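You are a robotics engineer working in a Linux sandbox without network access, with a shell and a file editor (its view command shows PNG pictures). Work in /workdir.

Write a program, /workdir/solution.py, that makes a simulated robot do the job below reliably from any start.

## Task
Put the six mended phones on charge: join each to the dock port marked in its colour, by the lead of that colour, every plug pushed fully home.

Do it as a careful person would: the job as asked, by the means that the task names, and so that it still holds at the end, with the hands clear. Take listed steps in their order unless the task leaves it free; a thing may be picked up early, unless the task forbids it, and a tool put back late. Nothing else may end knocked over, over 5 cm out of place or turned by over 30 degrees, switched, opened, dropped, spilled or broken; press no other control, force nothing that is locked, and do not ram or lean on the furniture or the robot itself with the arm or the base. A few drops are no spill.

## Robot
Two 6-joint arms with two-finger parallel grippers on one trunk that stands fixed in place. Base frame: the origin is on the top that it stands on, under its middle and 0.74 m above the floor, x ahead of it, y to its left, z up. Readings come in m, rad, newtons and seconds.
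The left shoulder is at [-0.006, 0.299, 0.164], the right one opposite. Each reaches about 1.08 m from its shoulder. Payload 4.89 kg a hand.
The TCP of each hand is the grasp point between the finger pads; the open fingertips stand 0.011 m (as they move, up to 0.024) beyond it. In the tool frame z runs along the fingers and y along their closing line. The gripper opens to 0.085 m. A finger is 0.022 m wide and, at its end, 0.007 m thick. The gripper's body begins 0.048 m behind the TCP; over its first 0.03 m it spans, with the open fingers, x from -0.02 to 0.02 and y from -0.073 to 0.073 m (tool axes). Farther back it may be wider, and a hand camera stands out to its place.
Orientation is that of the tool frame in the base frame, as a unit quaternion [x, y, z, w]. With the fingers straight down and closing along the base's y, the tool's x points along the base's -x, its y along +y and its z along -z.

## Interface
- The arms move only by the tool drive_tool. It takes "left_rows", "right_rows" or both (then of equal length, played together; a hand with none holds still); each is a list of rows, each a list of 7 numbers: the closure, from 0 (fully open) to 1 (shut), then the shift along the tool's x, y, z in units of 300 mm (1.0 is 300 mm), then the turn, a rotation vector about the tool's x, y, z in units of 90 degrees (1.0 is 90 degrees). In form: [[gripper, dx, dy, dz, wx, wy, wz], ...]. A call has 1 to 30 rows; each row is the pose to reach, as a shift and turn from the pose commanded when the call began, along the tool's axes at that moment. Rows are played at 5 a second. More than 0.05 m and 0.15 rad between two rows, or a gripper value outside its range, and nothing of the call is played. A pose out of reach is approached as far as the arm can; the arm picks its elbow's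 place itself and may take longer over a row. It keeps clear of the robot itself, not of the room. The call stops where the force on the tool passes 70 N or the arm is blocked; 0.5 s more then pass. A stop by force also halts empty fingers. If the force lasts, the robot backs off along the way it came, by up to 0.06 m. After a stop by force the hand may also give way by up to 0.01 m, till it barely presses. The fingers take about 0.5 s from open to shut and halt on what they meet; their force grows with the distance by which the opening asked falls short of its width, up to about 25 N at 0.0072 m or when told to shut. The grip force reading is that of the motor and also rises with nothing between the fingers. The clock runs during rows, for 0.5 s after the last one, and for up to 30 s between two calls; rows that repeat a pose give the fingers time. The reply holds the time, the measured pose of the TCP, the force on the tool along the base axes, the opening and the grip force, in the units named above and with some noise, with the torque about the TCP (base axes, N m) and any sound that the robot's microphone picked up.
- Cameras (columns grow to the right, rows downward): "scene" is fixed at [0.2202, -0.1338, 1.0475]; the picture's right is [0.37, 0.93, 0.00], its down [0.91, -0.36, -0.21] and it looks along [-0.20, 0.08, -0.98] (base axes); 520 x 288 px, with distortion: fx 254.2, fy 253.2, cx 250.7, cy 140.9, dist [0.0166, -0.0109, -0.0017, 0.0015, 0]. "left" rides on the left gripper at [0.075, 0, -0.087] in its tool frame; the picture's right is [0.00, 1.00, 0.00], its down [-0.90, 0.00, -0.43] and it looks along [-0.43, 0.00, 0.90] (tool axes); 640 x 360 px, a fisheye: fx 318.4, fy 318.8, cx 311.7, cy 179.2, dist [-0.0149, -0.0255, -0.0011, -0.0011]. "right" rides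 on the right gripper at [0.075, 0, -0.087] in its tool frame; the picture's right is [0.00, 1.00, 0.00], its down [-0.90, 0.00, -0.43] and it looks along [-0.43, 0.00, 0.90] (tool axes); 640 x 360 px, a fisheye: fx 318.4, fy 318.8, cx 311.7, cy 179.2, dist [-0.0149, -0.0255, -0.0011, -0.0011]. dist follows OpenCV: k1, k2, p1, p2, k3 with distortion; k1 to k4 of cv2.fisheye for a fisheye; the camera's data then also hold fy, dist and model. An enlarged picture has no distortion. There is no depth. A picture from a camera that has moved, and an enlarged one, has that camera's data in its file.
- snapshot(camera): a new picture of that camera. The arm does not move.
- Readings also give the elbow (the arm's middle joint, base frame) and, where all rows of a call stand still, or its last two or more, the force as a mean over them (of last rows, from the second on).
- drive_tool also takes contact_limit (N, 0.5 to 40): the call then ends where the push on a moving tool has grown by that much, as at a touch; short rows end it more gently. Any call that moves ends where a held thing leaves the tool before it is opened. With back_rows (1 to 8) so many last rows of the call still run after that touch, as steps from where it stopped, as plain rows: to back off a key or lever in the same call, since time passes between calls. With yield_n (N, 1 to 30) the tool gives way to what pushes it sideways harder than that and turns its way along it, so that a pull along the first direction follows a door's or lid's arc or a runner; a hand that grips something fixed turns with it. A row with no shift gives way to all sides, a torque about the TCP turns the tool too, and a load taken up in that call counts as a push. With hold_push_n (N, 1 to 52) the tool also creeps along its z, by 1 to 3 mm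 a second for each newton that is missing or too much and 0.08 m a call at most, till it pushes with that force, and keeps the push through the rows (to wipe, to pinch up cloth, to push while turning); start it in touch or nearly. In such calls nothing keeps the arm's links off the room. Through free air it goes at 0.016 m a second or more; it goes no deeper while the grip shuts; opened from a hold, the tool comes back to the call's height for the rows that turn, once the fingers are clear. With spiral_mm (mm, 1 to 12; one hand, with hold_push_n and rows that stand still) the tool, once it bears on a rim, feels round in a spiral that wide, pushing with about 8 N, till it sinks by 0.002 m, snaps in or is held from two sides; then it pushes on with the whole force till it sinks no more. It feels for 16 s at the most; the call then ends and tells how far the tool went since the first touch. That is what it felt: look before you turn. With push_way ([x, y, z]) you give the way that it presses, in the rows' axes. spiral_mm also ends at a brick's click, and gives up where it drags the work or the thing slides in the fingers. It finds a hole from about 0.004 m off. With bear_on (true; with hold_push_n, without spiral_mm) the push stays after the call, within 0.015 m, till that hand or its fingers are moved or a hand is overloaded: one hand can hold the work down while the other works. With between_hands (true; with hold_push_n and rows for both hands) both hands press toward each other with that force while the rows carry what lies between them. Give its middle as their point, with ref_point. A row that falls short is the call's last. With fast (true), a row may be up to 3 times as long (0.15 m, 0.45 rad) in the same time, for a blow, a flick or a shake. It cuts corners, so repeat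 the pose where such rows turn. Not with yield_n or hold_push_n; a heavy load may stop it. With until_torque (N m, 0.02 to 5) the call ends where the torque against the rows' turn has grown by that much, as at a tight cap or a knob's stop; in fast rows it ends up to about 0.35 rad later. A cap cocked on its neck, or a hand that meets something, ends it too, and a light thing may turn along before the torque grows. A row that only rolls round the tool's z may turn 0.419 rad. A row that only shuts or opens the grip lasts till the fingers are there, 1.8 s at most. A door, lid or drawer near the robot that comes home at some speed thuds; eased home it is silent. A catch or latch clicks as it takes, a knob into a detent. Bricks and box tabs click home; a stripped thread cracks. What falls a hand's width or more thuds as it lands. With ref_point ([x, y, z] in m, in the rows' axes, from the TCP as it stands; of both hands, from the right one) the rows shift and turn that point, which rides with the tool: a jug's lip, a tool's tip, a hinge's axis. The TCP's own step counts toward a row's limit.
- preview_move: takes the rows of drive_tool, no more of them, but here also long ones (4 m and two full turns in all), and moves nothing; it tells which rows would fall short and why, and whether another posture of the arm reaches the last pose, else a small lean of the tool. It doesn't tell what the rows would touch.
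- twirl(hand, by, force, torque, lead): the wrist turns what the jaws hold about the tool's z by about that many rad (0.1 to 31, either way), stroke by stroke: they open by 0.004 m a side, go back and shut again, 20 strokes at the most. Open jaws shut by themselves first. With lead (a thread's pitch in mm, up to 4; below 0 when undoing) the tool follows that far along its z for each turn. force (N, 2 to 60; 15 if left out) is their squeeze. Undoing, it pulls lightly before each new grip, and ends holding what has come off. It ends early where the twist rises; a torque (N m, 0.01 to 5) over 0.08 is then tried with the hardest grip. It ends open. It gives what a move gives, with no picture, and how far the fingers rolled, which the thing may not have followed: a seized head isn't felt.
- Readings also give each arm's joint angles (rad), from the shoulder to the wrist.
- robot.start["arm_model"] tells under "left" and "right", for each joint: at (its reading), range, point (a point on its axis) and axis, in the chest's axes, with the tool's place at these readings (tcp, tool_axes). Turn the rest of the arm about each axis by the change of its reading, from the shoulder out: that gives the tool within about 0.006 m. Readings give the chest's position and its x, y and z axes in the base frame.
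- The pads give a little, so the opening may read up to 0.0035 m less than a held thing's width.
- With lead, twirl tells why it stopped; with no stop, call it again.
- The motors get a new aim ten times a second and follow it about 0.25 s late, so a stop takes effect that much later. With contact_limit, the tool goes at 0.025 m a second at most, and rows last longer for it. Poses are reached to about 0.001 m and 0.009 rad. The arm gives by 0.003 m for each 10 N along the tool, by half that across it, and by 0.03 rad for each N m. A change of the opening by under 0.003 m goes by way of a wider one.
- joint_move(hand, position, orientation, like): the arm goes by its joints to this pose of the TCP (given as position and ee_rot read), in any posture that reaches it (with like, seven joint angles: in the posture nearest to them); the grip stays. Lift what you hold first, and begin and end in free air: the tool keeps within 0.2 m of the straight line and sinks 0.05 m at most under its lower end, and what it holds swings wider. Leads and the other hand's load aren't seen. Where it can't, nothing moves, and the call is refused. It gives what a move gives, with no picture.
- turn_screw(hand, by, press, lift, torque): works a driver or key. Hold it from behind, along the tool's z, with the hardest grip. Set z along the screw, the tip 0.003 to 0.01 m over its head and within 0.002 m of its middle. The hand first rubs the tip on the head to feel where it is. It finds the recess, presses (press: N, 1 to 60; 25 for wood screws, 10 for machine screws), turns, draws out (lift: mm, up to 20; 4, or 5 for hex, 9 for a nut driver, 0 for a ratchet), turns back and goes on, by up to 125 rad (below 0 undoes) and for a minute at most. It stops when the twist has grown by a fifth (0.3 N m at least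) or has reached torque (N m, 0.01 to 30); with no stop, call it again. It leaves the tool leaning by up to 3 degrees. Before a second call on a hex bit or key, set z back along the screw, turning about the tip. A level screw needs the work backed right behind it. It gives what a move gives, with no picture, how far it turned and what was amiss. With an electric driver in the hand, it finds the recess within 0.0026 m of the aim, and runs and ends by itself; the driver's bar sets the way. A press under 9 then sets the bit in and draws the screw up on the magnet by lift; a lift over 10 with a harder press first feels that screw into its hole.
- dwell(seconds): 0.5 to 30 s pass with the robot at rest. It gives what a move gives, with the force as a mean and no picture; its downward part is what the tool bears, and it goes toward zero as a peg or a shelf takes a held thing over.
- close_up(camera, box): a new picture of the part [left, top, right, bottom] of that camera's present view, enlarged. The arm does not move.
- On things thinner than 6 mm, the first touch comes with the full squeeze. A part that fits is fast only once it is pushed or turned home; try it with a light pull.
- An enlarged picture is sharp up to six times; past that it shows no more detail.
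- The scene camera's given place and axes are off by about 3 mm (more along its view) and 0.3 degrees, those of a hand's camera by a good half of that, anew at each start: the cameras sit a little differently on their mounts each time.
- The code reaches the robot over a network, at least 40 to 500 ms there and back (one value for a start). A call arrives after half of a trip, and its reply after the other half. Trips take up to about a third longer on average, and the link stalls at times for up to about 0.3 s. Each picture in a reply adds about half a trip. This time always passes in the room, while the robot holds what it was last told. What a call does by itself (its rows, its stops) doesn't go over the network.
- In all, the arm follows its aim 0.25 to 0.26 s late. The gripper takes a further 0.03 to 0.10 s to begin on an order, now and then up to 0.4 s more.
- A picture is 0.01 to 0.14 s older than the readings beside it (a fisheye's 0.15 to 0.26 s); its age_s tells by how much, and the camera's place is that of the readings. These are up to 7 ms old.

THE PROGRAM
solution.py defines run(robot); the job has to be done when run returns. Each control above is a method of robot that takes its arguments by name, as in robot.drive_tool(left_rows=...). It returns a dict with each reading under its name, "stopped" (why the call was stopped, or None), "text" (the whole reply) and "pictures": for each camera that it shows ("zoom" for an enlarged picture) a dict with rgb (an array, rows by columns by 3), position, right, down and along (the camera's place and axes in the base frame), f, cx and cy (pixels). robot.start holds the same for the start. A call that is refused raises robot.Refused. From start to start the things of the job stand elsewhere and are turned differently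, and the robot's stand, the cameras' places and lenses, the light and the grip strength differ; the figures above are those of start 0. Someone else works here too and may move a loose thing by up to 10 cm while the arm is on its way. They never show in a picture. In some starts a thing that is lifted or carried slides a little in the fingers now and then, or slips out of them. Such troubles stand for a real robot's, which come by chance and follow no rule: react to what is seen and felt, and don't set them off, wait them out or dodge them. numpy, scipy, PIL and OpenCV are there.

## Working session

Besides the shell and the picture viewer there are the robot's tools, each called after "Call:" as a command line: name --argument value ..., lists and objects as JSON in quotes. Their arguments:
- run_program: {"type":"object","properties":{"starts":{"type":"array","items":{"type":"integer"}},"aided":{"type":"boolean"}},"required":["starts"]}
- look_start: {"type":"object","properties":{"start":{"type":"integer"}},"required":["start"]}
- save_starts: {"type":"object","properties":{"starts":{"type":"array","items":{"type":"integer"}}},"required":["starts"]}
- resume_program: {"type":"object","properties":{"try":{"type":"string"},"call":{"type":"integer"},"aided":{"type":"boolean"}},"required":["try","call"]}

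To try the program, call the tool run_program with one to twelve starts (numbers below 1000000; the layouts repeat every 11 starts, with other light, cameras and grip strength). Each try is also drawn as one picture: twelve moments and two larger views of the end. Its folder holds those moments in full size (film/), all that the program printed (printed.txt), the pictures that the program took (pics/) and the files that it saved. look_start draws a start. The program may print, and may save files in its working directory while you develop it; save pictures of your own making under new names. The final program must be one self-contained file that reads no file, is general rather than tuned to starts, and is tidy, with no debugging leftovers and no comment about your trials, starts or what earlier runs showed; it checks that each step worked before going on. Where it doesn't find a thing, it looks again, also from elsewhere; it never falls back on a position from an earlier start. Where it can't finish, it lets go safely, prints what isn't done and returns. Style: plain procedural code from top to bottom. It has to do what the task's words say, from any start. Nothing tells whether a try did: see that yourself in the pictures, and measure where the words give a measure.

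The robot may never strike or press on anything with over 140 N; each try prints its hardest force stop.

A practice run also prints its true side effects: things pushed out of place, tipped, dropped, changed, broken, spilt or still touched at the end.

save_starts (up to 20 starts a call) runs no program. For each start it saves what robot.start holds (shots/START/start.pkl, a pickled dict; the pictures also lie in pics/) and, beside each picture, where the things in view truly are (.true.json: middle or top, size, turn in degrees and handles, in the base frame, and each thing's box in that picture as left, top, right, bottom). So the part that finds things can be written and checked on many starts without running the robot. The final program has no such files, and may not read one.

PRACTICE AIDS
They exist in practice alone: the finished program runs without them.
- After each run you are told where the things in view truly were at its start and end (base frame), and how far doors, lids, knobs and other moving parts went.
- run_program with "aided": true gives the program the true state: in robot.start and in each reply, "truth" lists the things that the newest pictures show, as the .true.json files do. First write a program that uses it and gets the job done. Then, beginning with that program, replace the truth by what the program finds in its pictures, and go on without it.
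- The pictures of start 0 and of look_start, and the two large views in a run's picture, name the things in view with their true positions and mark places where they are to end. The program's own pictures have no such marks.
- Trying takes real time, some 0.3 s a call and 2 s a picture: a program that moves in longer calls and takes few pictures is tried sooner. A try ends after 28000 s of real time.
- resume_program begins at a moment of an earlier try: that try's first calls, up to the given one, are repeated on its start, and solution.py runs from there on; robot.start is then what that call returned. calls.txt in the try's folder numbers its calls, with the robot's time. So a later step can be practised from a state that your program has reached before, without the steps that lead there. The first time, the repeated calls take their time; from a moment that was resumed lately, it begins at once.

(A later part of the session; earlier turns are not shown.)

```bash
cd /workdir && cat src/skills.py
```

```text
def scan(views, low, high, step):
    """A plan of a part of the bench: its points, the view that shows each, and where each colour lies."""
    shape = np.round((np.array(high) - low) / step).astype(int)
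    points = grid(np.array([*low, PLAN_HEIGHT]), np.array([step, 0, 0]), np.array([0, step, 0]), shape)
    rgb, source = plan_view(views, points)
    rays = np.array([view["eye"] for view in views])[source] - points

    def passing(height):
        return np.moveaxis(in_dock_frame(points + rays * (height - PLAN_HEIGHT) / rays[..., 2:]), -1, 0)[:2]

    for depth, side in map(passing, (0, 0.035, PHONE_TOP)):
        source[(depth > -0.002) & (side > JOB["ends"]["right"]) & (side < JOB["ends"]["left"])] = -1
    for colour, kind in JOB["home"]:
        port, body = in_dock_frame(JOB["ports"][colour][kind]), PLUGS[kind]["body"]
        depth, side = passing(port[2])
        source[(depth > -body[0] - 0.005) & (np.abs(side - port[1]) < body[1] / 2 + 0.004)] = -1
    if np.any(source >= 0):
        rgb[source < 0] = np.median(rgb[source >= 0], axis=0)
    return points, source, colour_masks(rgb, step)


def overview(hand, wide=False):
    """Pictures straight down on the bench before the dock and, if wide, beside it."""
    aims = [(0.11, -0.23), (0.11, 0), (0.11, 0.23)] + [(0.28, 0.45), (0.28, -0.45)] * wide
    views = []
    for x, y in sorted(aims, key=lambda aim: aim[1], reverse=bool(JOB[hand]["pose"][1] > 0)):
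        if travel(hand, pose(within_reach(hand, [x + 0.09, y * 0.85, 0.3], 0.27, 0.68), 0, 0.26), opening=0.085):
            views.append(take(hand, np.array([x, y, 0]), 110))
    return views


def seat_gap(views, colour, kind):
    """How far a plug stands out from home in these pictures; None if it isn't seen in its port."""
    port = JOB["ports"][colour][kind]
    view = min(views, key=lambda view: np.abs(project(view, port) / view["rgb"].shape[1::-1] - 0.5).max())
    out, score = fit_seated(view, colour, kind, port, turn(JOB["yaw"]))
    log("  seat", colour, kind, round(out * 1000, 1), round(score, 2))  #D
    return out if score > 0.47 else None


def view_from_above(hand, point, span):
    """A close picture of a place in front of the dock, or None if the hand can't get there."""
    if travel(hand, pose(within_reach(hand, [point[0] + 0.05, point[1], 0.17], 0.27, 0.68), 0, 0.15), opening=0.085):
        return take(hand, point, int(span * 1300))
    return None


def survey_leads(hand, wide):
    """Note each lead's loose plugs and the places that it covers."""
    views = overview(hand, wide)
    if not views:
        return
    low, high = ((-0.035, -0.58), (0.45, 0.58)) if wide else ((-0.035, -0.37), (JOB["face"][0], 0.37))
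    points, source, masks = scan(views, low, high, 0.001)
    for colour in COLOURS:
        if all((colour, kind) in JOB["home"] for kind in PLUGS):
            continue
        plugs = find_plugs(views, source, points, masks[colour], colour)
        JOB["plugs"][colour] = plugs if wide or colour not in JOB["slots"].values() else JOB["plugs"][colour]
        parts = ndimage.label(ndimage.binary_dilation(masks[colour], iterations=4))[0]
        own = [parts[np.linalg.norm(points - body_middle(plug), axis=-1) < 0.005] for plug in plugs.values()]
        JOB["covers"][colour] = in_dock_frame(points[masks[colour] & np.isin(parts, np.concatenate([[], *own]))])
        for plug in plugs.values():
            plug["clutter"] = finger_room(plug, clutter_round(plug, points, masks))[0]
        log("  lead", colour, [(k, np.round(body_middle(p)[:2] * 1000).tolist(), round(np.degrees(p["yaw"])), round(p["roll"]), round(p["score"], 2), round(p["clutter"], 2)) for k, p in plugs.items()], np.percentile(JOB["covers"][colour][:, 1], [1, 99]) if len(JOB["covers"][colour]) else "")  #D


def within_reach(hand, place, near, far):
    """The place moved straight toward or away from the arm's foot till it lies between these distances."""
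    arm = np.array(place[:2]) - JOB[hand]["foot"]
    distance = np.linalg.norm(arm)
    return np.array([*(JOB[hand]["foot"] + arm / distance * np.clip(distance, near, far)), place[2]])


def grip_width(plug):
    return PLUGS[plug["kind"]]["body"][2 if plug["roll"] else 1]


def grip_point(plug):
    return plug["place"] - turn(plug["yaw"])[:, 0] * PLUGS[plug["kind"]]["ahead"]


def clutter_round(plug, points, masks):
    """The spots of leads near a plug, itself left out, in its own axes from where it is gripped."""
    step = np.linalg.norm(points[1, 0] - points[0, 0])
    spots = (points[np.any(list(masks.values()), axis=0)] - grip_point(plug)) @ turn(plug["yaw"])
    own = (np.abs(spots[:, 1]) < grip_width(plug) / 2 + 0.002) & (spots[:, 0] > -0.02)
    return spots[~own & (np.linalg.norm(spots, axis=1) < 0.04)], step ** 2


def finger_room(plug, clutter, twist=0.0):
    """The opening and the sideways shift that keep the fingers off other things, and what is still in the way (cm2)."""
    spots, area = clutter
    spots = spots @ turn(twist)
    width = grip_width(plug) + 0.024 * abs(np.sin(twist))
    choices = []
    for gaps in [(a, b) for a in (0.005, 0.003, 0.0018) for b in (0.005, 0.003, 0.0018)]:
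        under = (np.abs(spots[:, 0]) < 0.0125) & (spots[:, 1] < width / 2 + gaps[0] + 0.0085) & (spots[:, 1] > -width / 2 - gaps[1] - 0.0085)
        choices.append((under.sum() * area * 1e4, width + sum(gaps), (gaps[0] - gaps[1]) / 2))
    return min(choices, key=lambda choice: choice[0] - 12 * choice[1])


def fixtures(home):
    """Points on the dock's outline and on these plugs in their ports, which the gripper has to miss, and on
    the bench under their raised cables: a finger that came down there would lever the plug out."""
    low, high = JOB["ends"]["right"], JOB["ends"]["left"]
    rim = [(0, side) for side in np.arange(low, high, 0.005)] + [(depth, side) for depth in np.arange(0, 0.2, 0.005) for side in (low, high)]
    points = [spot(depth, side, height) for depth, side in rim for height in (0.005, 0.04, PHONE_TOP)]
    for colour, kind in home:
        length, width, height = PLUGS[kind]["body"]
        corners = [(-depth, side * width / 2, height / 2) for depth in (0.008, 0.016, length) for side in (-1, 1)] + [(-length - 0.008, 0, 0.002)]
        corners += [(-length - depth, 0, 0.007 - PORT_HEIGHT[kind]) for depth in (0.014, 0.022, 0.03) if kind == "large"]
        points += list(JOB["ports"][colour][kind] + corners @ turn(JOB["yaw"]).T)
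    return np.array(points)


def clearance(points, tips, axes, opening):
    """How far these points stay from the fingers, their links and the gripper's body."""
    along, across, above = ((points - tips) @ axes).T
    links = np.maximum(np.abs(along) - np.interp(above, [0.015, 0.019], [0.011, 0.0135]),
                       np.abs(across) - np.interp(above, [0, 0.019, 0.047, 0.093], [*(opening / 2 + np.array([0.008, 0.013, 0.03])), 0.068]))
    body = np.maximum(np.abs(along) - np.interp(above, [0.048, 0.06, 0.08, 0.095], [0.011, 0.02, 0.02, 0.04]), np.abs(across) - opening / 2 - 0.012)
    return np.maximum(np.minimum(links, body), -above).min()


def grasps(plug, clutter, home):
    """Ways to grip a plug that keep the gripper off the dock and the plugs in it, the plainest first:
    pose and opening. Fingers that are set a little askew turn the plug into line as they shut."""
    points = fixtures(home)
    floor = plug["place"][2] - PLUGS[plug["kind"]]["body"][1 if plug["roll"] else 2] / 2
    for pitch, roll in ((0, 0), (-0.15, 0), (0.15, 0), (-0.3, 0), (0.3, 0), (0, 0.1), (0, -0.1), (-0.45, 0), (0.6, 0)):
        ways = []
        for twist in (0, 0.15, -0.15, 0.3, -0.3, 0.45, -0.45):
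            blocked, opening, shift = finger_room(plug, clutter, twist)
            axes = turn(plug["yaw"] + twist, pitch, roll)
            tips = grip_point(plug) + axes[:, 1] * shift
            tips[2] = floor + 0.0003 + 0.011 * abs(np.sin(pitch)) + opening / 2 * abs(np.sin(roll))
            room = clearance(points, tips, axes, opening)
            if room > 0.002:
                cost = abs(twist) + 2 * blocked - 100 * min(room, 0.005)
                ways.append((cost, pose(tips + axes[:, 2] * FINGERTIPS, plug["yaw"] + twist, pitch, roll), opening))
        if ways:
            yield min(ways, key=lambda way: way[0])[1:]


def raised(goal, height=SAFE_HEIGHT):
    return pose([*goal[:2], height], *goal[3:])


def approach(hand, colour, plug, clutter):
    """Go above the plainest grip that the arm can reach all the way down, and return it.
    Every second failure with this plug rules out one more."""
    now, skip = JOB[hand]["pose"], JOB["failures"].get((hand, colour, plug["kind"]), 0) // 2
    ways = list(grasps(plug, clutter, JOB["home"] - {(colour, plug["kind"])}))
    for goal, opening in ways[skip:] + ways[:skip]:
        goal[3] = wrap(goal[3] + 1.2 * SIDE[hand]) - 1.2 * SIDE[hand]
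        if reaches(hand, raised(now, max(now[2], SAFE_HEIGHT)), raised(goal), goal):
            return (goal, opening) if travel(hand, raised(goal), opening) else None
    log("  no reach", len(ways))  #D
    return None


def find_near(view, colour, kind, guess, span):
    """Find a plug again in a close picture: its pose and what lies round it."""
    points, source, masks = scan([view], guess[:2] - span, guess[:2] + span, 0.0005)
    plug = find_plugs([view], source, points, masks[colour], colour).get(kind)
    return plug and (plug, clutter_round(plug, points, masks))


def holding(hand):
    return abs(JOB["reply"][hand + "_width"] - JOB["held"]["width"]) < 0.0025


def let_go(hand, back=0.0):
    """Open a little, draw back and rise."""
    arm = JOB[hand]
    drive(hand, [arm["pose"]] * 2, JOB["reply"][hand + "_width"] + 0.01)
    resync(hand)
    clear = arm["pose"] - pose(JOB["inward"] * back)
    move(hand, clear, raised(clear, max(clear[2], SAFE_HEIGHT + 0.01)), speed=0.08)
    JOB["held"] = None


def lower(hand, goal):
    """Go straight down to the pose, ever more gently; how far above it the hand was stopped."""
    near = raised(goal, goal[2] + 0.013)
    if drive(hand, path(JOB[hand]["pose"], [near], 0.025), contact_limit=5):
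        drive(hand, path(JOB[hand]["pose"], [goal], 0.008), contact_limit=3)
    return measured(hand)[0][2] - goal[2]


def seize(hand, colour, plug, goal):
    """Go down round the plug and shut the fingers on it."""
    if JOB.pop("slid", 0): goal = goal + pose(turn(goal[3])[:, 0] * 0.008); plug = dict(plug, place=plug["place"] + turn(goal[3])[:, 0] * 0.008); move(hand, raised(goal))  #D
    short = lower(hand, goal)
    log("  short", round(short * 1000, 1))  #D
    if short < 0.004:
        place = measured(hand)[0]
        drive(hand, [JOB[hand]["pose"]] * 3, 0)
        offset = turn(*goal[3:]).T @ (grip_point(plug) - place) * [1, 0, 1] + turn(0, -goal[4])[:, 0] * PLUGS[plug["kind"]]["ahead"]
        tip = grip_point(plug) + turn(goal[3])[:, 0] * (PLUGS[plug["kind"]]["ahead"] + PLUGS[plug["kind"]]["tip"][0])
        JOB["held"] = {"colour": colour, "kind": plug["kind"], "width": grip_width(plug), "roll": plug["roll"], "offset": offset,
                       "pitch": -goal[4], "spot": (tip, goal[3])}
        if holding(hand):
            return True
    let_go(hand)
    return False


def pick(hand, colour, kind):
    """Look at a plug that lies on the bench from close above, grip it and lift it."""
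    plug = JOB["plugs"][colour][kind]
    grip = approach(hand, colour, plug, NO_CLUTTER)
    for _ in range(4):
        if not grip:
            return False
        seen_from, guess = JOB[hand]["pose"], body_middle(plug)
        for span in (0.04, 0.115):
            seen = find_near(take(hand, guess, int(span * 1500)), colour, kind, guess, span)
            if seen:
                break
        else:
            del JOB["plugs"][colour][kind]
            return False
        plug, clutter = seen
        log("  look", colour, kind, np.round(body_middle(plug) * 1000, 1), round(np.degrees(plug["yaw"]), 1), plug["roll"], round(plug["score"], 2), finger_room(plug, clutter), truth_of(colour, kind))  #D
        JOB["plugs"][colour][kind] = plug
        grip = approach(hand, colour, plug, clutter)
        if grip and (colour, kind) in JOB.get("slide", []): JOB["slide"].remove((colour, kind)); JOB["slid"] = 1  #D
        if grip and np.linalg.norm(body_middle(plug) - guess) < 0.015 and abs(grip[0][3] - seen_from[3]) < 0.5:
            return seize(hand, colour, plug, grip[0]) and move(hand, raised(grip[0], grip[0][2] + 0.02), speed=0.05) and holding(hand)
    return False


def seated(colour, kind):
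    place = JOB["ports"][colour][kind] - JOB["inward"] * JOB["ajar"].get((colour, kind), 0)
    return {"kind": kind, "place": place, "yaw": JOB["yaw"], "roll": 0.0}


def grip_seated(hand, colour, kind):
    plug = seated(colour, kind)
    grip = approach(hand, colour, plug, NO_CLUTTER)
    return bool(grip) and seize(hand, colour, plug, grip[0])


def draw_out(hand):
    """Draw the held plug out of its port."""
    held = JOB["held"]
    JOB["home"].remove((held["colour"], held["kind"]))
    JOB["ajar"].pop((held["colour"], held["kind"]), None)
    held["spot"] = rest(held["colour"], held["kind"]), JOB["yaw"]
    return draw_back(hand, 0.022) and holding(hand)


def reseat(hand, colour, kind):
    """Push a plug that stands ajar home again. A large one that doesn't snap is drawn out, to be put in anew;
    a small one is never pulled, since its phone would come along."""
    if not grip_seated(hand, colour, kind):
        return False
    JOB["heard"].discard("snap")
    snapped = push(hand, 18) or push(hand, 25)
    if not snapped and kind == "large":
        draw_out(hand)
        return False
    let_go(hand, 0.004)
    del JOB["ajar"][colour, kind]
    return snapped


def push(hand, force, rows=7, **options):
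    """Press the held plug toward the dock with that force; whether it has snapped home."""
    arm = JOB[hand]
    if holding(hand):
        drive(hand, [arm["pose"]] * rows, hold_push_n=force, push_way=(arm["axes"].T @ JOB["inward"]).tolist(), **options)
        log("  pushed", force, "snap" in JOB["heard"], np.round((measured(hand)[0] - JOB.get("aim", 0)) * 1000, 1))  #D
    return "snap" in JOB["heard"]


def draw_back(hand, distance):
    """Move straight away from the dock; a pop heard on the way is that of the held plug."""
    heard = set(JOB["heard"])
    clear = move(hand, JOB[hand]["pose"] - pose(JOB["inward"] * distance), speed=0.02)
    JOB["heard"] = heard
    return clear


def placing(tip, yaw, lean=0.7):
    """The hand's pose that puts the held plug's tip there, level as far as the hand may lean forward."""
    held = JOB["held"]
    pitch = np.clip(-held["pitch"], -0.35, lean)
    offset = held["offset"] + turn(0, held["pitch"])[:, 0] * PLUGS[held["kind"]]["tip"][0]
    return pose(tip - turn(yaw, pitch) @ offset, yaw, pitch)


def put_down(hand, spare=0.0):
    """Lay the held plug on its spot on the bench, and let go. One that may have turned in the fingers is given
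    room to spare underneath, so that its cable isn't kinked."""
    held, now = JOB["held"], JOB[hand]["pose"]
    tip, yaw = held["spot"]
    goal = placing(np.array([*tip[:2], PLUGS[held["kind"]]["body"][2] / 2 + 0.001]), yaw)
    goal[2] = max(goal[2], FINGERTIPS + 0.001) + spare
    if held["roll"]:
        goal += pose([0, 0, 0.008], roll=0.7)
    height = max(now[2], goal[2] + 0.02, 0.07)
    if move(hand, raised(now, height), raised(goal, height), speed=0.08):
        lower(hand, goal)
    expect(held["colour"], held["kind"], tip, yaw)
    let_go(hand)


def expect(colour, kind, tip, yaw):
    place = np.array([*tip[:2], PLUGS[kind]["body"][2] / 2]) - turn(yaw)[:, 0] * PLUGS[kind]["tip"][0]
    JOB["plugs"][colour][kind] = {"kind": kind, "place": place, "yaw": yaw, "roll": 0.0}


def carry(hand, loose_tip, held_tip):
    """Lift the lead by the held plug till it hangs free, and lay it out as a loop that opens toward the dock:
    the loose plug's tip comes down on its place, and the held plug ends above its own. A lead keeps the
    curl that it lay in, which draws the loose plug to one side, so that is put down short of its place."""
    now, held = JOB[hand]["pose"], JOB["held"]
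    expect(held["colour"], OTHER[held["kind"]], loose_tip, JOB["yaw"])
    held["spot"] = held_tip, JOB["yaw"]
    curl = JOB["across"] * JOB["curl"] * (1 if held["kind"] == "large" else -1)
    loose_tip = loose_tip - JOB["inward"] * 0.022 - curl * np.interp((loose_tip - held_tip) @ curl, [-0.04, 0.04, 0.07], [0.05, 0.027, 0])
    level = (JOB["yaw"], np.clip(-held["pitch"], -0.35, 0.7), 0)
    over_dock = max(abs(now[1]), abs(loose_tip[1])) > 0.35
    top = HANG_DOWN + (0.11 if over_dock else 0.06)
    hover = loose_tip + JOB["inward"] * HANG_BACK
    route = [raised(now)]
    if abs(now[1]) > 0.35:
        route += [raised(now, top)]
    else:
        start = within_reach(hand, [max(now[0], 0.18), np.clip(now[1], -0.22, 0.22), 0], 0.28, 0.66)
        route += [pose([*start[:2], 0.2], *now[3:]), pose([*start[:2], top], *level)]
    if over_dock:
        route += [pose([0.3, 0.17 * SIDE[hand], top], *level)]
    route += [pose([*hover[:2], top], *level), pose([*hover[:2], HANG_DOWN + 0.035], *level)]
    if not move(hand, *route, speed=0.13) or not holding(hand):
        return False
    take_in(JOB["robot"].dwell(seconds=1.5))
    end = placing(held_tip, JOB["yaw"])
    bend = within_reach(hand, (loose_tip + held_tip) / 2 - JOB["inward"] * 0.03, 0.275, 0.7)
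    route = [pose([*hover[:2], HANG_DOWN - 0.005], *level), pose([*bend[:2], 0.15], *level), raised(end)]
    return move(hand, *route, speed=0.07) and holding(hand)


def regrip(hand, back):
    """Take a plug that sticks in its port farther back."""
    arm = JOB[hand]
    drive(hand, [arm["pose"] - pose(JOB["inward"] * 0.004)] * 2)
    drive(hand, [arm["pose"]] * 2, JOB["held"]["width"] + 0.006)
    move(hand, arm["pose"] - pose(JOB["inward"] * back), speed=0.02)
    drive(hand, [arm["pose"]] * 3, 0)


def insert(hand):
    """Feel the held plug into its port, push it till it snaps home, and let go. Only the snap counts, since
    a small plug can sink just as far under its phone."""
    held, arm = JOB["held"], JOB[hand]
    port, length = JOB["ports"][held["colour"]][held["kind"]], PLUGS[held["kind"]]["tip"][0]
    port = port + JOB.get("miss", {}).pop((held["colour"], held["kind"]), 0)  #D

    def aim(depth):
        return placing(port + JOB["inward"] * depth, JOB["yaw"], 0.02)

    def reached():
        return (measured(hand)[0] - aim(0)[:3]) @ JOB["inward"]

    stand = aim(-0.012 - 0.8 * port[2])
    height = max(stand[2], arm["pose"][2], 0.07)
    if not move(hand, raised(arm["pose"], height), raised(stand, height), stand, aim(-0.008), speed=0.06) or not holding(hand):
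        return False
    take(hand, port - JOB["inward"] * 0.025, 75); JOB["aim"] = aim(0)[:3]; log("  grip", truth_of(held["colour"], held["kind"]))  #D
    JOB["heard"].discard("snap")
    drive(hand, path(arm["pose"], [aim(length)], 0.008), contact_limit=4)
    log("  touch", np.round((measured(hand)[0] - aim(0)[:3]) * 1000, 1))  #D
    inside = min(reached(), length) + 0.0013
    if not push(hand, 11):
        if reached() < inside:
            push(hand, 8, 3, spiral_mm=4)
            if held["kind"] == "small" and arm["pose"][2] > stand[2] + 0.003:
                move(hand, raised(arm["pose"], stand[2] + 0.001), speed=0.01)
        if not push(hand, 18) and reached() > inside and not push(hand, 25) and reached() > length + 0.003:
            log("  note: regrip")  #D
            regrip(hand, 0.006)
            push(hand, 25)
    if "snap" not in JOB["heard"]:
        draw_back(hand, 0.02)
        return False
    let_go(hand, 0.004)
    return True
def truth_of(colour, kind):  #D
    t = JOB.get("truth") or []  #D
    return [(x["centre"], x["yaw"], x.get("tilt")) for x in (t["things"] if isinstance(t, dict) else t) if x["name"] == colour + " " + kind + " plug"]  #D
```

```bash
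cd /workdir && cat src/plan.py
```

```text
def begin(robot):
    JOB.update(robot=robot, reply=robot.start, heard=set(), out="left", held=None, home=set(), ajar={},
               measured=set(), laid=set(), slots={}, failures={}, lays={colour: 0 for colour in COLOURS},
               plugs={colour: {} for colour in COLOURS}, covers={colour: np.zeros((0, 3)) for colour in COLOURS})
    for hand in SIDE:
        JOB[hand] = {"pose": np.zeros(6), "closure": 0.0, "mount": np.zeros(6), "cast": np.ones(3),
                     "foot": np.array(robot.start["arm_model"][hand]["point"][0][:2])}
        resync(hand)
        place, axes = measured(hand)
        lens = robot.start["pictures"][hand]
        JOB[hand]["lens"] = dict(lens, eye=axes.T @ (lens["position"] - place), axes=np.array([lens["right"], lens["down"], lens["along"]]) @ axes)
    park("right")


def prepare(hand):
    """Bring the hand out and, the first time, balance and calibrate its camera."""
    take_over(hand)
    if not JOB[hand].get("ready"):
        view = survey_dock(hand)
        JOB[hand]["ready"] = bool(view) and calibrate(hand)
        if JOB[hand]["ready"] and not JOB[OTHER[hand]].get("ready"):
            find_ports(mounted(view, JOB[hand]["mount"]))
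    return JOB[hand]["ready"]


def strain(hand, place):
    """0 where the hand reaches the bench with ease, 1 where it must lean, and more beyond its reach."""
    own, other = (np.linalg.norm(place[:2] - JOB[arm]["foot"]) for arm in (hand, OTHER[hand]))
    if not 0.24 < own < 0.8:
        return 20
    return float(own < 0.268 or other < 0.165 or np.linalg.norm(place[:2]) < 0.095)


def rest(colour, kind):
    """Where a plug's tip is laid on the bench to wait in front of its port."""
    return spot(-0.05, in_dock_frame(JOB["ports"][colour][kind])[1], 0)


def gap(colour):
    """How far the phone's port lies from the dock port, counted toward the side that the leads curl to."""
    return (JOB["ports"][colour]["small"] - JOB["ports"][colour]["large"]) @ JOB["across"] * JOB["curl"]


def lane(colour):
    """The stretch along the dock that a lead covers while it is laid out."""
    side = in_dock_frame(JOB["ports"][colour]["large"])[1]
    reach = side + JOB["curl"] * np.array([-0.005, 0.05, gap(colour) if gap(colour) > 0 else gap(colour) - 0.03])
    return reach.min() - 0.012, reach.max() + 0.012


def obstacles(waiting):
    """For each waiting lead, those that lie in its lane, and those with a narrower loop that must be laid first."""
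    def lies_in(other, low, high):
        depth, side, _ = JOB["covers"][other].T
        return np.sum((depth > -0.17) & (depth < 0) & (side > low) & (side < high)) > 30

    def nests_in(other, low, high):
        return all(low < in_dock_frame(port)[1] < high for port in JOB["ports"][other].values())

    return [{colour: {other for other in waiting if other != colour and test(other, *lane(colour))} for colour in waiting}
            for test in (lies_in, nests_in)]


def laid_without(lying, first, aside):
    """How many leads can be laid one after another once these are set aside."""
    laid = set()
    for _ in lying:
        laid = {colour for colour in lying if lying[colour] <= laid | aside and first[colour] <= laid}
    return len(laid)


def effort(hand, colour, kind):
    """How hard it is for this hand to take that plug and bring it to the dock; 30 or more where it can't or needn't."""
    waiting, tried = colour not in JOB["laid"], JOB["failures"].get((hand, colour, kind), 0)
    if (colour, kind) in JOB["home"]:
        plug = seated(colour, kind) if waiting or (colour, kind) in JOB["ajar"] else None
    else:
        plug = None if waiting and (colour, OTHER[kind]) in JOB["home"] else JOB["plugs"][colour].get(kind)
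    if not plug or tried > 3:
        return 99
    port = JOB["ports"][colour]["large" if waiting else kind]
    cost = 2 * strain(hand, grip_point(plug)) + 30 * strain(hand, port - JOB["inward"] * 0.045) + 2.5 * tried + 0.6 * (hand != JOB["out"])
    return cost + waiting * (2.5 * (kind == "small") + 4 * min(plug.get("clutter", 0), 0.6))


def free_slots(hand):
    """The places beside the dock, on this hand's side, where a lead can be set aside."""
    return [slot for slot in range(2) if (hand, slot) not in JOB["slots"]]


def to_set_aside(costs, lying, first):
    """The cheapest picks whose leads, once set aside, let the most leads be laid without burying another."""
    def worth(choice):
        picks = [pick for pick in choice if pick]
        counts = {hand: sum(pick[0] == hand for pick in picks) for hand in SIDE}
        if any(counts[hand] > len(free_slots(hand)) for hand in SIDE):
            return -np.inf
        far = sum(sum(free_slots(hand)[:counts[hand]]) for hand in SIDE)
        return 20 * laid_without(lying, first, {pick[1] for pick in picks}) - sum(2 + costs[pick] for pick in picks) - 2 * far

    options = [[None] + [min(picks, key=costs.get) for hand in SIDE if (picks := [pick for pick in costs if pick[:2] == (hand, colour)])]
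               for colour in lying if colour not in JOB["slots"].values()]
    return [pick for pick in max(product(*options), key=worth) if pick]


def next_step():
    """The best thing to do next: the hand, the plug, and whether it goes to its port or its lead is set aside.

    All large plugs go in before any small one, since the gripper hardly fits under a small plug that is home.
    A lead is laid out only where it buries no other, and narrow loops come before the wide ones round them."""
    waiting = [colour for colour in COLOURS if colour not in JOB["laid"]]
    lying, first = obstacles(waiting)
    costs = {pick: cost for pick in product(SIDE, COLOURS, PLUGS) if (cost := effort(*pick)) < 30}
    steps = [(costs[pick] + 3, *pick, "aside") for pick in to_set_aside(costs, lying, first)]
    for (hand, colour, kind), cost in costs.items():
        if colour in waiting:
            hindered = len(lying[colour]) + 2 * len(first[colour])
            steps.append((cost + (20 + 3 * hindered if hindered else 0), hand, colour, kind, "port"))
        else:
            steps.append((cost + (kind == "small") * (80 + 60 * abs(gap(colour)) + 20 * ((colour, "large") not in JOB["home"])), hand, colour, kind, "port"))
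    log("blocked", lying, first, [(round(float(s[0]), 1), *s[1:]) for s in sorted(steps)[:4]])  #D
    return min(steps)[1:] if steps else None


def lay_loose(hand, middle):
    """Lay the held lead out as a narrow loop round that place, with both its plugs on the bench."""
    half = JOB["across"] * JOB["curl"] * (0.022 if JOB["held"]["kind"] == "small" else -0.022)
    if not carry(hand, middle - half, middle + half):
        return False
    put_down(hand)
    return True


def do_step(hand, colour, kind, goal):
    laid, home = colour in JOB["laid"], (colour, kind) in JOB["home"]
    plugging = goal == "port" and (kind == "large" or laid)
    if not prepare(hand):
        return False
    if home and laid:
        return reseat(hand, colour, kind)
    if plugging and not home and not locate_port(hand, colour, kind) and (colour, kind) not in JOB["measured"]:
        return False
    if not (grip_seated(hand, colour, kind) and draw_out(hand) if home else pick(hand, colour, kind)):
        return False
    JOB["slots"] = {slot: lead for slot, lead in JOB["slots"].items() if lead != colour}
    if goal == "aside":
        slot = free_slots(hand)[0]
        if not lay_loose(hand, spot(0.145, JOB["ends"][hand] + (0.09 + 0.105 * slot) * SIDE[hand], 0)):
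            return False
        JOB["slots"][hand, slot] = colour
        return True
    if not laid:
        if not plugging or JOB["held"]["roll"]:
            return lay_loose(hand, spot(-0.06, np.mean(lane(colour)), 0))
        shift = turn(2.1 * JOB["lays"][colour])[:, 0] * 0.008 * (JOB["lays"][colour] > 0)
        if not carry(hand, rest(colour, "small") + shift, rest(colour, "large")):
            return False
        JOB["laid"].add(colour)
        JOB["lays"][colour] += 1
    if JOB["held"]["roll"] or not insert(hand):
        return False
    JOB["home"].add((colour, kind))
    return True


def recover(hand):
    """After a step that failed: lay down what is still held, and rise."""
    if JOB["held"] and JOB["reply"][hand + "_width"] > 0.002:
        put_down(hand, 0.01)
    elif JOB["held"]:
        let_go(hand)


def note_curl():
    """Which side of its large plug a lead's small plug lies on."""
    sides = [(plugs["small"]["place"] - plugs["large"]["place"]) @ turn(plugs["large"]["yaw"])[:, 1]
             for plugs in JOB["plugs"].values() if len(plugs) == 2]
    JOB["curl"] = -1 if np.sum(np.sign(sides)) < 0 else 1


def review(hand):
    """A lead has to be laid anew if the plug that is due can't be gripped as it lies, even on a closer look."""
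    def handy(plug):
        home = JOB["home"] | {(other, "large") for other in COLOURS if kind == "small"}
        return plug and not plug["roll"] and any(grasps(plug, NO_CLUTTER, home))

    for colour in sorted(JOB["laid"]):
        kind = next((kind for kind in PLUGS if (colour, kind) not in JOB["home"]), None)
        if not kind or (colour, "small") in JOB["home"]:
            continue
        plug = JOB["plugs"][colour].get(kind)
        if not handy(plug):
            guess = body_middle(plug) if plug else rest(colour, kind)
            view = view_from_above(hand, guess, 0.07)
            seen = view and find_near(view, colour, kind, guess, 0.07)
            if seen:
                plug = JOB["plugs"][colour][kind] = seen[0]
        tried = [(arm, colour, kind) for arm in SIDE]
        if JOB.get("relay", {}).get(colour, 99) <= len(JOB["home"]): del JOB["relay"][colour]; plug = None  #D
        if JOB["lays"][colour] < 4 and (not handy(plug) or sum(JOB["failures"].get(pick, 0) for pick in tried) > 3):
            log("  note: lay anew", colour, kind, plug and (np.round(body_middle(plug) * 1000).tolist(), round(np.degrees(plug["yaw"])), plug["roll"]))  #D
            JOB["laid"].remove(colour)
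            JOB["failures"] = {pick: count for pick, count in JOB["failures"].items() if pick not in tried}


def check_seats(hand):
    """Look at every plug that went in, closely where in doubt, and note those that have come out. The look is
    stricter after a pop was heard."""
    popped = "pop" in JOB["heard"]
    JOB["heard"].discard("pop")
    limit = 0.0025 if popped else 0.004
    views = overview(hand)
    for colour, kind in sorted(JOB["home"] if views else []):
        out = seat_gap(views, colour, kind)
        if out is None or out > limit - 0.001:
            view = view_from_above(hand, JOB["ports"][colour][kind] - JOB["inward"] * 0.015, 0.045)
            out = seat_gap([view], colour, kind) if view else out
            if out is None or out > limit: log("  note: seat", colour, kind, out)  #D
        if out is None and (popped or locate_port(hand, colour, kind)):
            JOB["home"].remove((colour, kind))
            JOB["ajar"].pop((colour, kind), None)
        elif out is not None and out > limit:
            JOB["ajar"][colour, kind] = out


def lost():
    """The leads with no plug in a port and none found on the bench."""
    return [colour for colour in COLOURS if not JOB["plugs"][colour] and not any((colour, kind) in JOB["home"] for kind in PLUGS)]


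def work():
    """Step by step, with a new look at the bench before each, till nothing is left that can be done."""
    checks = 0
    for _ in range(70):
        if len(JOB["home"]) == 6 and JOB.get("lever"): lever(*JOB.pop("lever"))  #D
        if "pop" in JOB["heard"]:
            check_seats(JOB["out"])
        if len(JOB["home"]) < 12:
            survey_leads(JOB["out"], False)
            if lost():
                survey_leads(JOB["out"], True)
            if "curl" not in JOB:
                note_curl()
            review(JOB["out"])
        step = next_step()
        log("STEP", step, "lost", lost(), "t", JOB["reply"]["t"])  #D
        if step:
            done = do_step(*step)
            log("DONE" if done else "FAILED", step)  #D
            if not done:
                JOB["failures"][step[:3]] = JOB["failures"].get(step[:3], 0) + 1
                recover(step[0])
            if sum(JOB["failures"].values()) > 7: return  #D
            continue
        check_seats(JOB["out"])
        checks += 1
        if len(JOB["home"]) == 12 and not JOB["ajar"] or checks > 2:
            return


def run(robot):
    begin(robot)
    scenario(robot)  #D
    if prepare("left"):
        work()
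    now = JOB[JOB["out"]]["pose"]
    move(JOB["out"], raised(now, max(now[2], 0.2)), pose([0.25, 0.1 * SIDE[JOB["out"]], 0.3]), opening=0.085)
    missing = [f"{colour} {kind} plug" for colour, kind in product(COLOURS, PLUGS) if (colour, kind) not in JOB["home"] - set(JOB["ajar"])]
    print("Not pushed home: " + ", ".join(missing) if missing else "All six phones are on charge.")
def lever(hand, *colours):  #D
    prepare(hand)  #D
    for colour, mode in colours:  #D
        if mode == "pull":  #D
            grip_seated(hand, colour, "large"); move(hand, JOB[hand]["pose"] - pose(JOB["inward"] * 0.007), speed=0.02); let_go(hand)  #D
        else:  #D
            g = pose(JOB["ports"][colour]["large"] * [1, 1, 0] - JOB["inward"] * 0.046 + UP * 0.028); travel(hand, raised(g), 0); lower(hand, g); move(hand, raised(g))  #D
        log("  note: lever", colour, mode, JOB["heard"])  #D
def scenario(robot):  #D
    n = int(abs(robot.start["left_position"][0]) * 1e4) % 4; log("  note: scenario", n)  #D
    if n < 2: JOB["miss"] = {(c, k): np.array([0, *v]) * (1 if n == 0 else -1) * (1 if k == "small" else -1) / 1000 for c, v in zip(COLOURS, [(0, 4), (0, -2.5), (6.5, 0), (0, 6), (0, -5.5), (0, 3)]) for k in PLUGS}  #D
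    if n == 2: JOB["lever"] = ("right", ("red", "press")); JOB["slide"] = [("green", "small"), ("blue", "large"), ("red", "small")]  #D
    if n == 3: JOB["lever"] = ("right", ("white", "pull"), ("green", "press")); JOB["slide"] = [("blue", "small"), ("yellow", "large")]  #D
```

```bash
cd /workdir && cat mk_held.py dev.py fl.py sv.py raw.sh; ls runs | tail -8; nproc; free -g
```

```text
from dev import *
import re
D=[]
for d in sorted(glob.glob('runs/02[345]*')):
    L=open(d+'/log.txt').read().split('\n'); 
    for i,l in enumerate(L):
        if l.startswith('STEP') and 'None' not in l: step=re.findall(r"'(\w+)'",l)
        if l.startswith('    view'): v=int(l.split()[1])
        if l.startswith('  short'):
            a=re.search(r'\[\s*(\S+)\s+(\S+)\s+(\S+?)\s*\] \[\s*(\S+)\s+(\S+)\s+(\S+?)\s*\] err',L[i-1]).groups(); gp=float(a[4]); short=float(l.split()[1])
        if l.startswith('  grip'):
            m=re.search(r'\(\[(.*?)\], (\S+), (\S+)\)\]',l)
            t=[x for x in L[i:i+4] if x.startswith('  touch')]
            D.append(dict(run=d[5:],v=v,hand=step[0],colour=step[1],kind=step[2],gp=gp,short=short,centre=m and np.array(eval(m[1])),tilt=m and float(m[3]),touch=t and t[0][8:]))
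pickle.dump(D,open('held.pkl','wb')); print(len(D), sum(d['centre'] is not None for d in D))
print(np.histogram([d['tilt'] for d in D if d['tilt']],bins=[50,70,78,83,87,93,97,103,110,130]))
v=ldv(D[5]['run'],D[5]['v']); print(v['rgb'].shape,v['f'],[ (k,x) for k,x in things(v).items()][:3], list(things(v)))
import glob,os,json
exec(''.join(open('/workdir/src/%s.py'%n).read() for n in ('head','const','motion','camera','dock','skills','plan') if os.path.exists('/workdir/src/%s.py'%n)))
from cam import show,mont
log=print
JOB['across']=np.array([0,1.,0]); JOB['inward']=np.array([1.,0,0]); JOB['yaw']=0.; JOB['face']=np.array([0.2197,0,0])
def things(v):
    t=v.get('truth') or []; t=t['things'] if isinstance(t,dict) else t
    return {x['name']:x for x in t}
def old(s,n,mount=np.zeros(6),cast=np.ones(3)):
    c=pickle.load(open('%s/%s.pkl'%(s,n),'rb')); c['tool']=c['R']; c=mounted(c,mount); c['balanced']=(c['rgb']/cast).astype(np.float32); return c
def ldv(s,n):
    c=pickle.load(open('%s/v%03d.pkl'%(sorted(glob.glob('/workdir/runs/'+s+'*'))[0],n),'rb')); c['rgb']=cv2.imdecode(c['png'],1)[...,::-1].copy(); c['balanced']=(c['rgb']/c['cast']).astype(np.float32); return c
def draw(v,kind,place,axes,im=None):
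    im=v['rgb'].copy() if im is None else im
    P,N,part=outline(v,plug_parts(kind),place,axes)
    for p in project(v,place+P@axes.T): cv2.circle(im,tuple(np.round(p).astype(int).tolist()),1,(255,0,255),-1)
    return im
def cmp(fit,t):
    b,tp=PLUGS[fit['kind']]['body'][0],PLUGS[fit['kind']]['tip'][0]; f=turn(fit['yaw'])
    c=fit['place']+f[:,0]*(tp-b-0.008)/2
    return np.round(f.T@(c-t['centre'])*1000,1)[:2].tolist(),round(float(np.degrees(wrap(fit['yaw']-np.radians(t['yaw']+90))))),round(fit['score'],2),fit['roll']
import sys,glob,re
# one line per step
for d in sorted(glob.glob('/workdir/runs/'+sys.argv[1]+'*')):
    allsteps=len(sys.argv)>2; out=[]; cur=None; v=0; seq=[]; T=0
    for l in open(d+'/log.txt'):
        l=re.sub(r'np.float64\(([-0-9.]{1,5})[0-9e-]*\)',r'\1',l.rstrip())
        if l.startswith('    view'): v=int(l.split()[1])
        elif l.startswith('STEP'):
            m=re.findall(r"'(\w+)'",l); cur=['v%d'%v, ' '.join(m) ]; T=l.split()[-1]
            if 'None' in l: cur=None
        elif l.startswith('  look'):
            m=re.match(r'  look \w+ \w+ \[\s*(\S+)\s+(\S+)\s+\S+\s*\] (\S+) (\S+) (\S+) \((\S+),.*?\) (.*)',l); cur.append('v%d (%.0f,%.0f,%.0f°%s s%s c%s)'%(v,float(m[1]),float(m[2]),float(m[3]),' SIDE' if float(m[4]) else '',m[5],m[6]))
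        elif l.startswith(('  short','  no reach','  note')): (cur or out).append(l.strip() if cur else '  v%d'%v+l)
        elif l.startswith('  grip'): m=re.search(r', (\d+)\)\]',l); cur.append('v%d tilt %s'%(v,m and m[1]))
        elif l.startswith(('  touch','  pushed')): cur.append(re.sub(r'\s+',' ',l).replace('[ ','[').replace('pushed','p').replace('False','-').replace('True','snap').strip())
        elif 'heard' in l and 'snap' not in l: (cur or out).append('v%d '%v+l[l.index("['"):][:70])
        elif 'stopped' in l and 'changed by' not in l and 'sank' not in l and cur: cur.append(l[l.index('stopped'):][:90])
        elif l.startswith(('DONE','FAILED')):
            m=re.findall(r"'(\w+)'",l); seq.append(m[0][0].upper()+m[1][0]+m[2][0]+('' if m[3]=='port' else '>')+('!' if l[0]=='F' else ''))
            odd=l[0]=='F' or any('heard' in c and 'anew' not in c or 'stopped' in c or 'p 25' in c or 'note' in c for c in cur) or any(c.startswith('short') and float(c.split()[1])>2.5 for c in cur)
            if odd or allsteps: out.append('  '+l[0]+' '+' | '.join(cur))
            cur=None
    print(d.split('/')[-1],' '.join(seq),'t',T,'|',open(d+'/printed.txt').read().strip()[-150:] if glob.glob(d+'/printed.txt') else '')
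    if out: print('\n'.join(out))
from dev import *
import sys
# usage: sv.py run cols size n n n...
run,cols,size=sys.argv[1],int(sys.argv[2]),int(sys.argv[3]); L=[]
for n in sys.argv[4:]:
    r=run
    if ':' in n: r,n=n.split(':')
    v=ldv(r,int(n)); im=cv2.resize(np.ascontiguousarray(v['rgb'][::-1,::-1]),(size*v['rgb'].shape[1]//v['rgb'].shape[0],size),interpolation=cv2.INTER_AREA)
    cv2.putText(im,n,(4,16),0,0.55,(255,255,0),2); L.append(im)
mont('a',L,cols,None,False)
#!/bin/bash
# raw log from view $2 for $3 lines
awk -v V=$2 -v N=$3 '/^    view/{if($2==V) on=1} on&&n++<N' /workdir/runs/$1/log.txt | grep -v "preview every\|^      " | sed 's/  */ /g; s/np.float64(\([0-9.]\{1,6\}\)[0-9]*)/\1/g; s/ real [0-9.]*//; s/stopped in row//; s/the force on the tool changed by as much.*/TOUCH/; s/; the command.*\[/ [/' | cut -c1-${4:-170}
025_start36
025_start37
025_start38
025_start39
025_start40
025_start41
025_start42
025_start43
2
               total        used        free      shared  buff/cache   available
Mem:               3           0           3           0           0           3
Swap:              0           0           0
```

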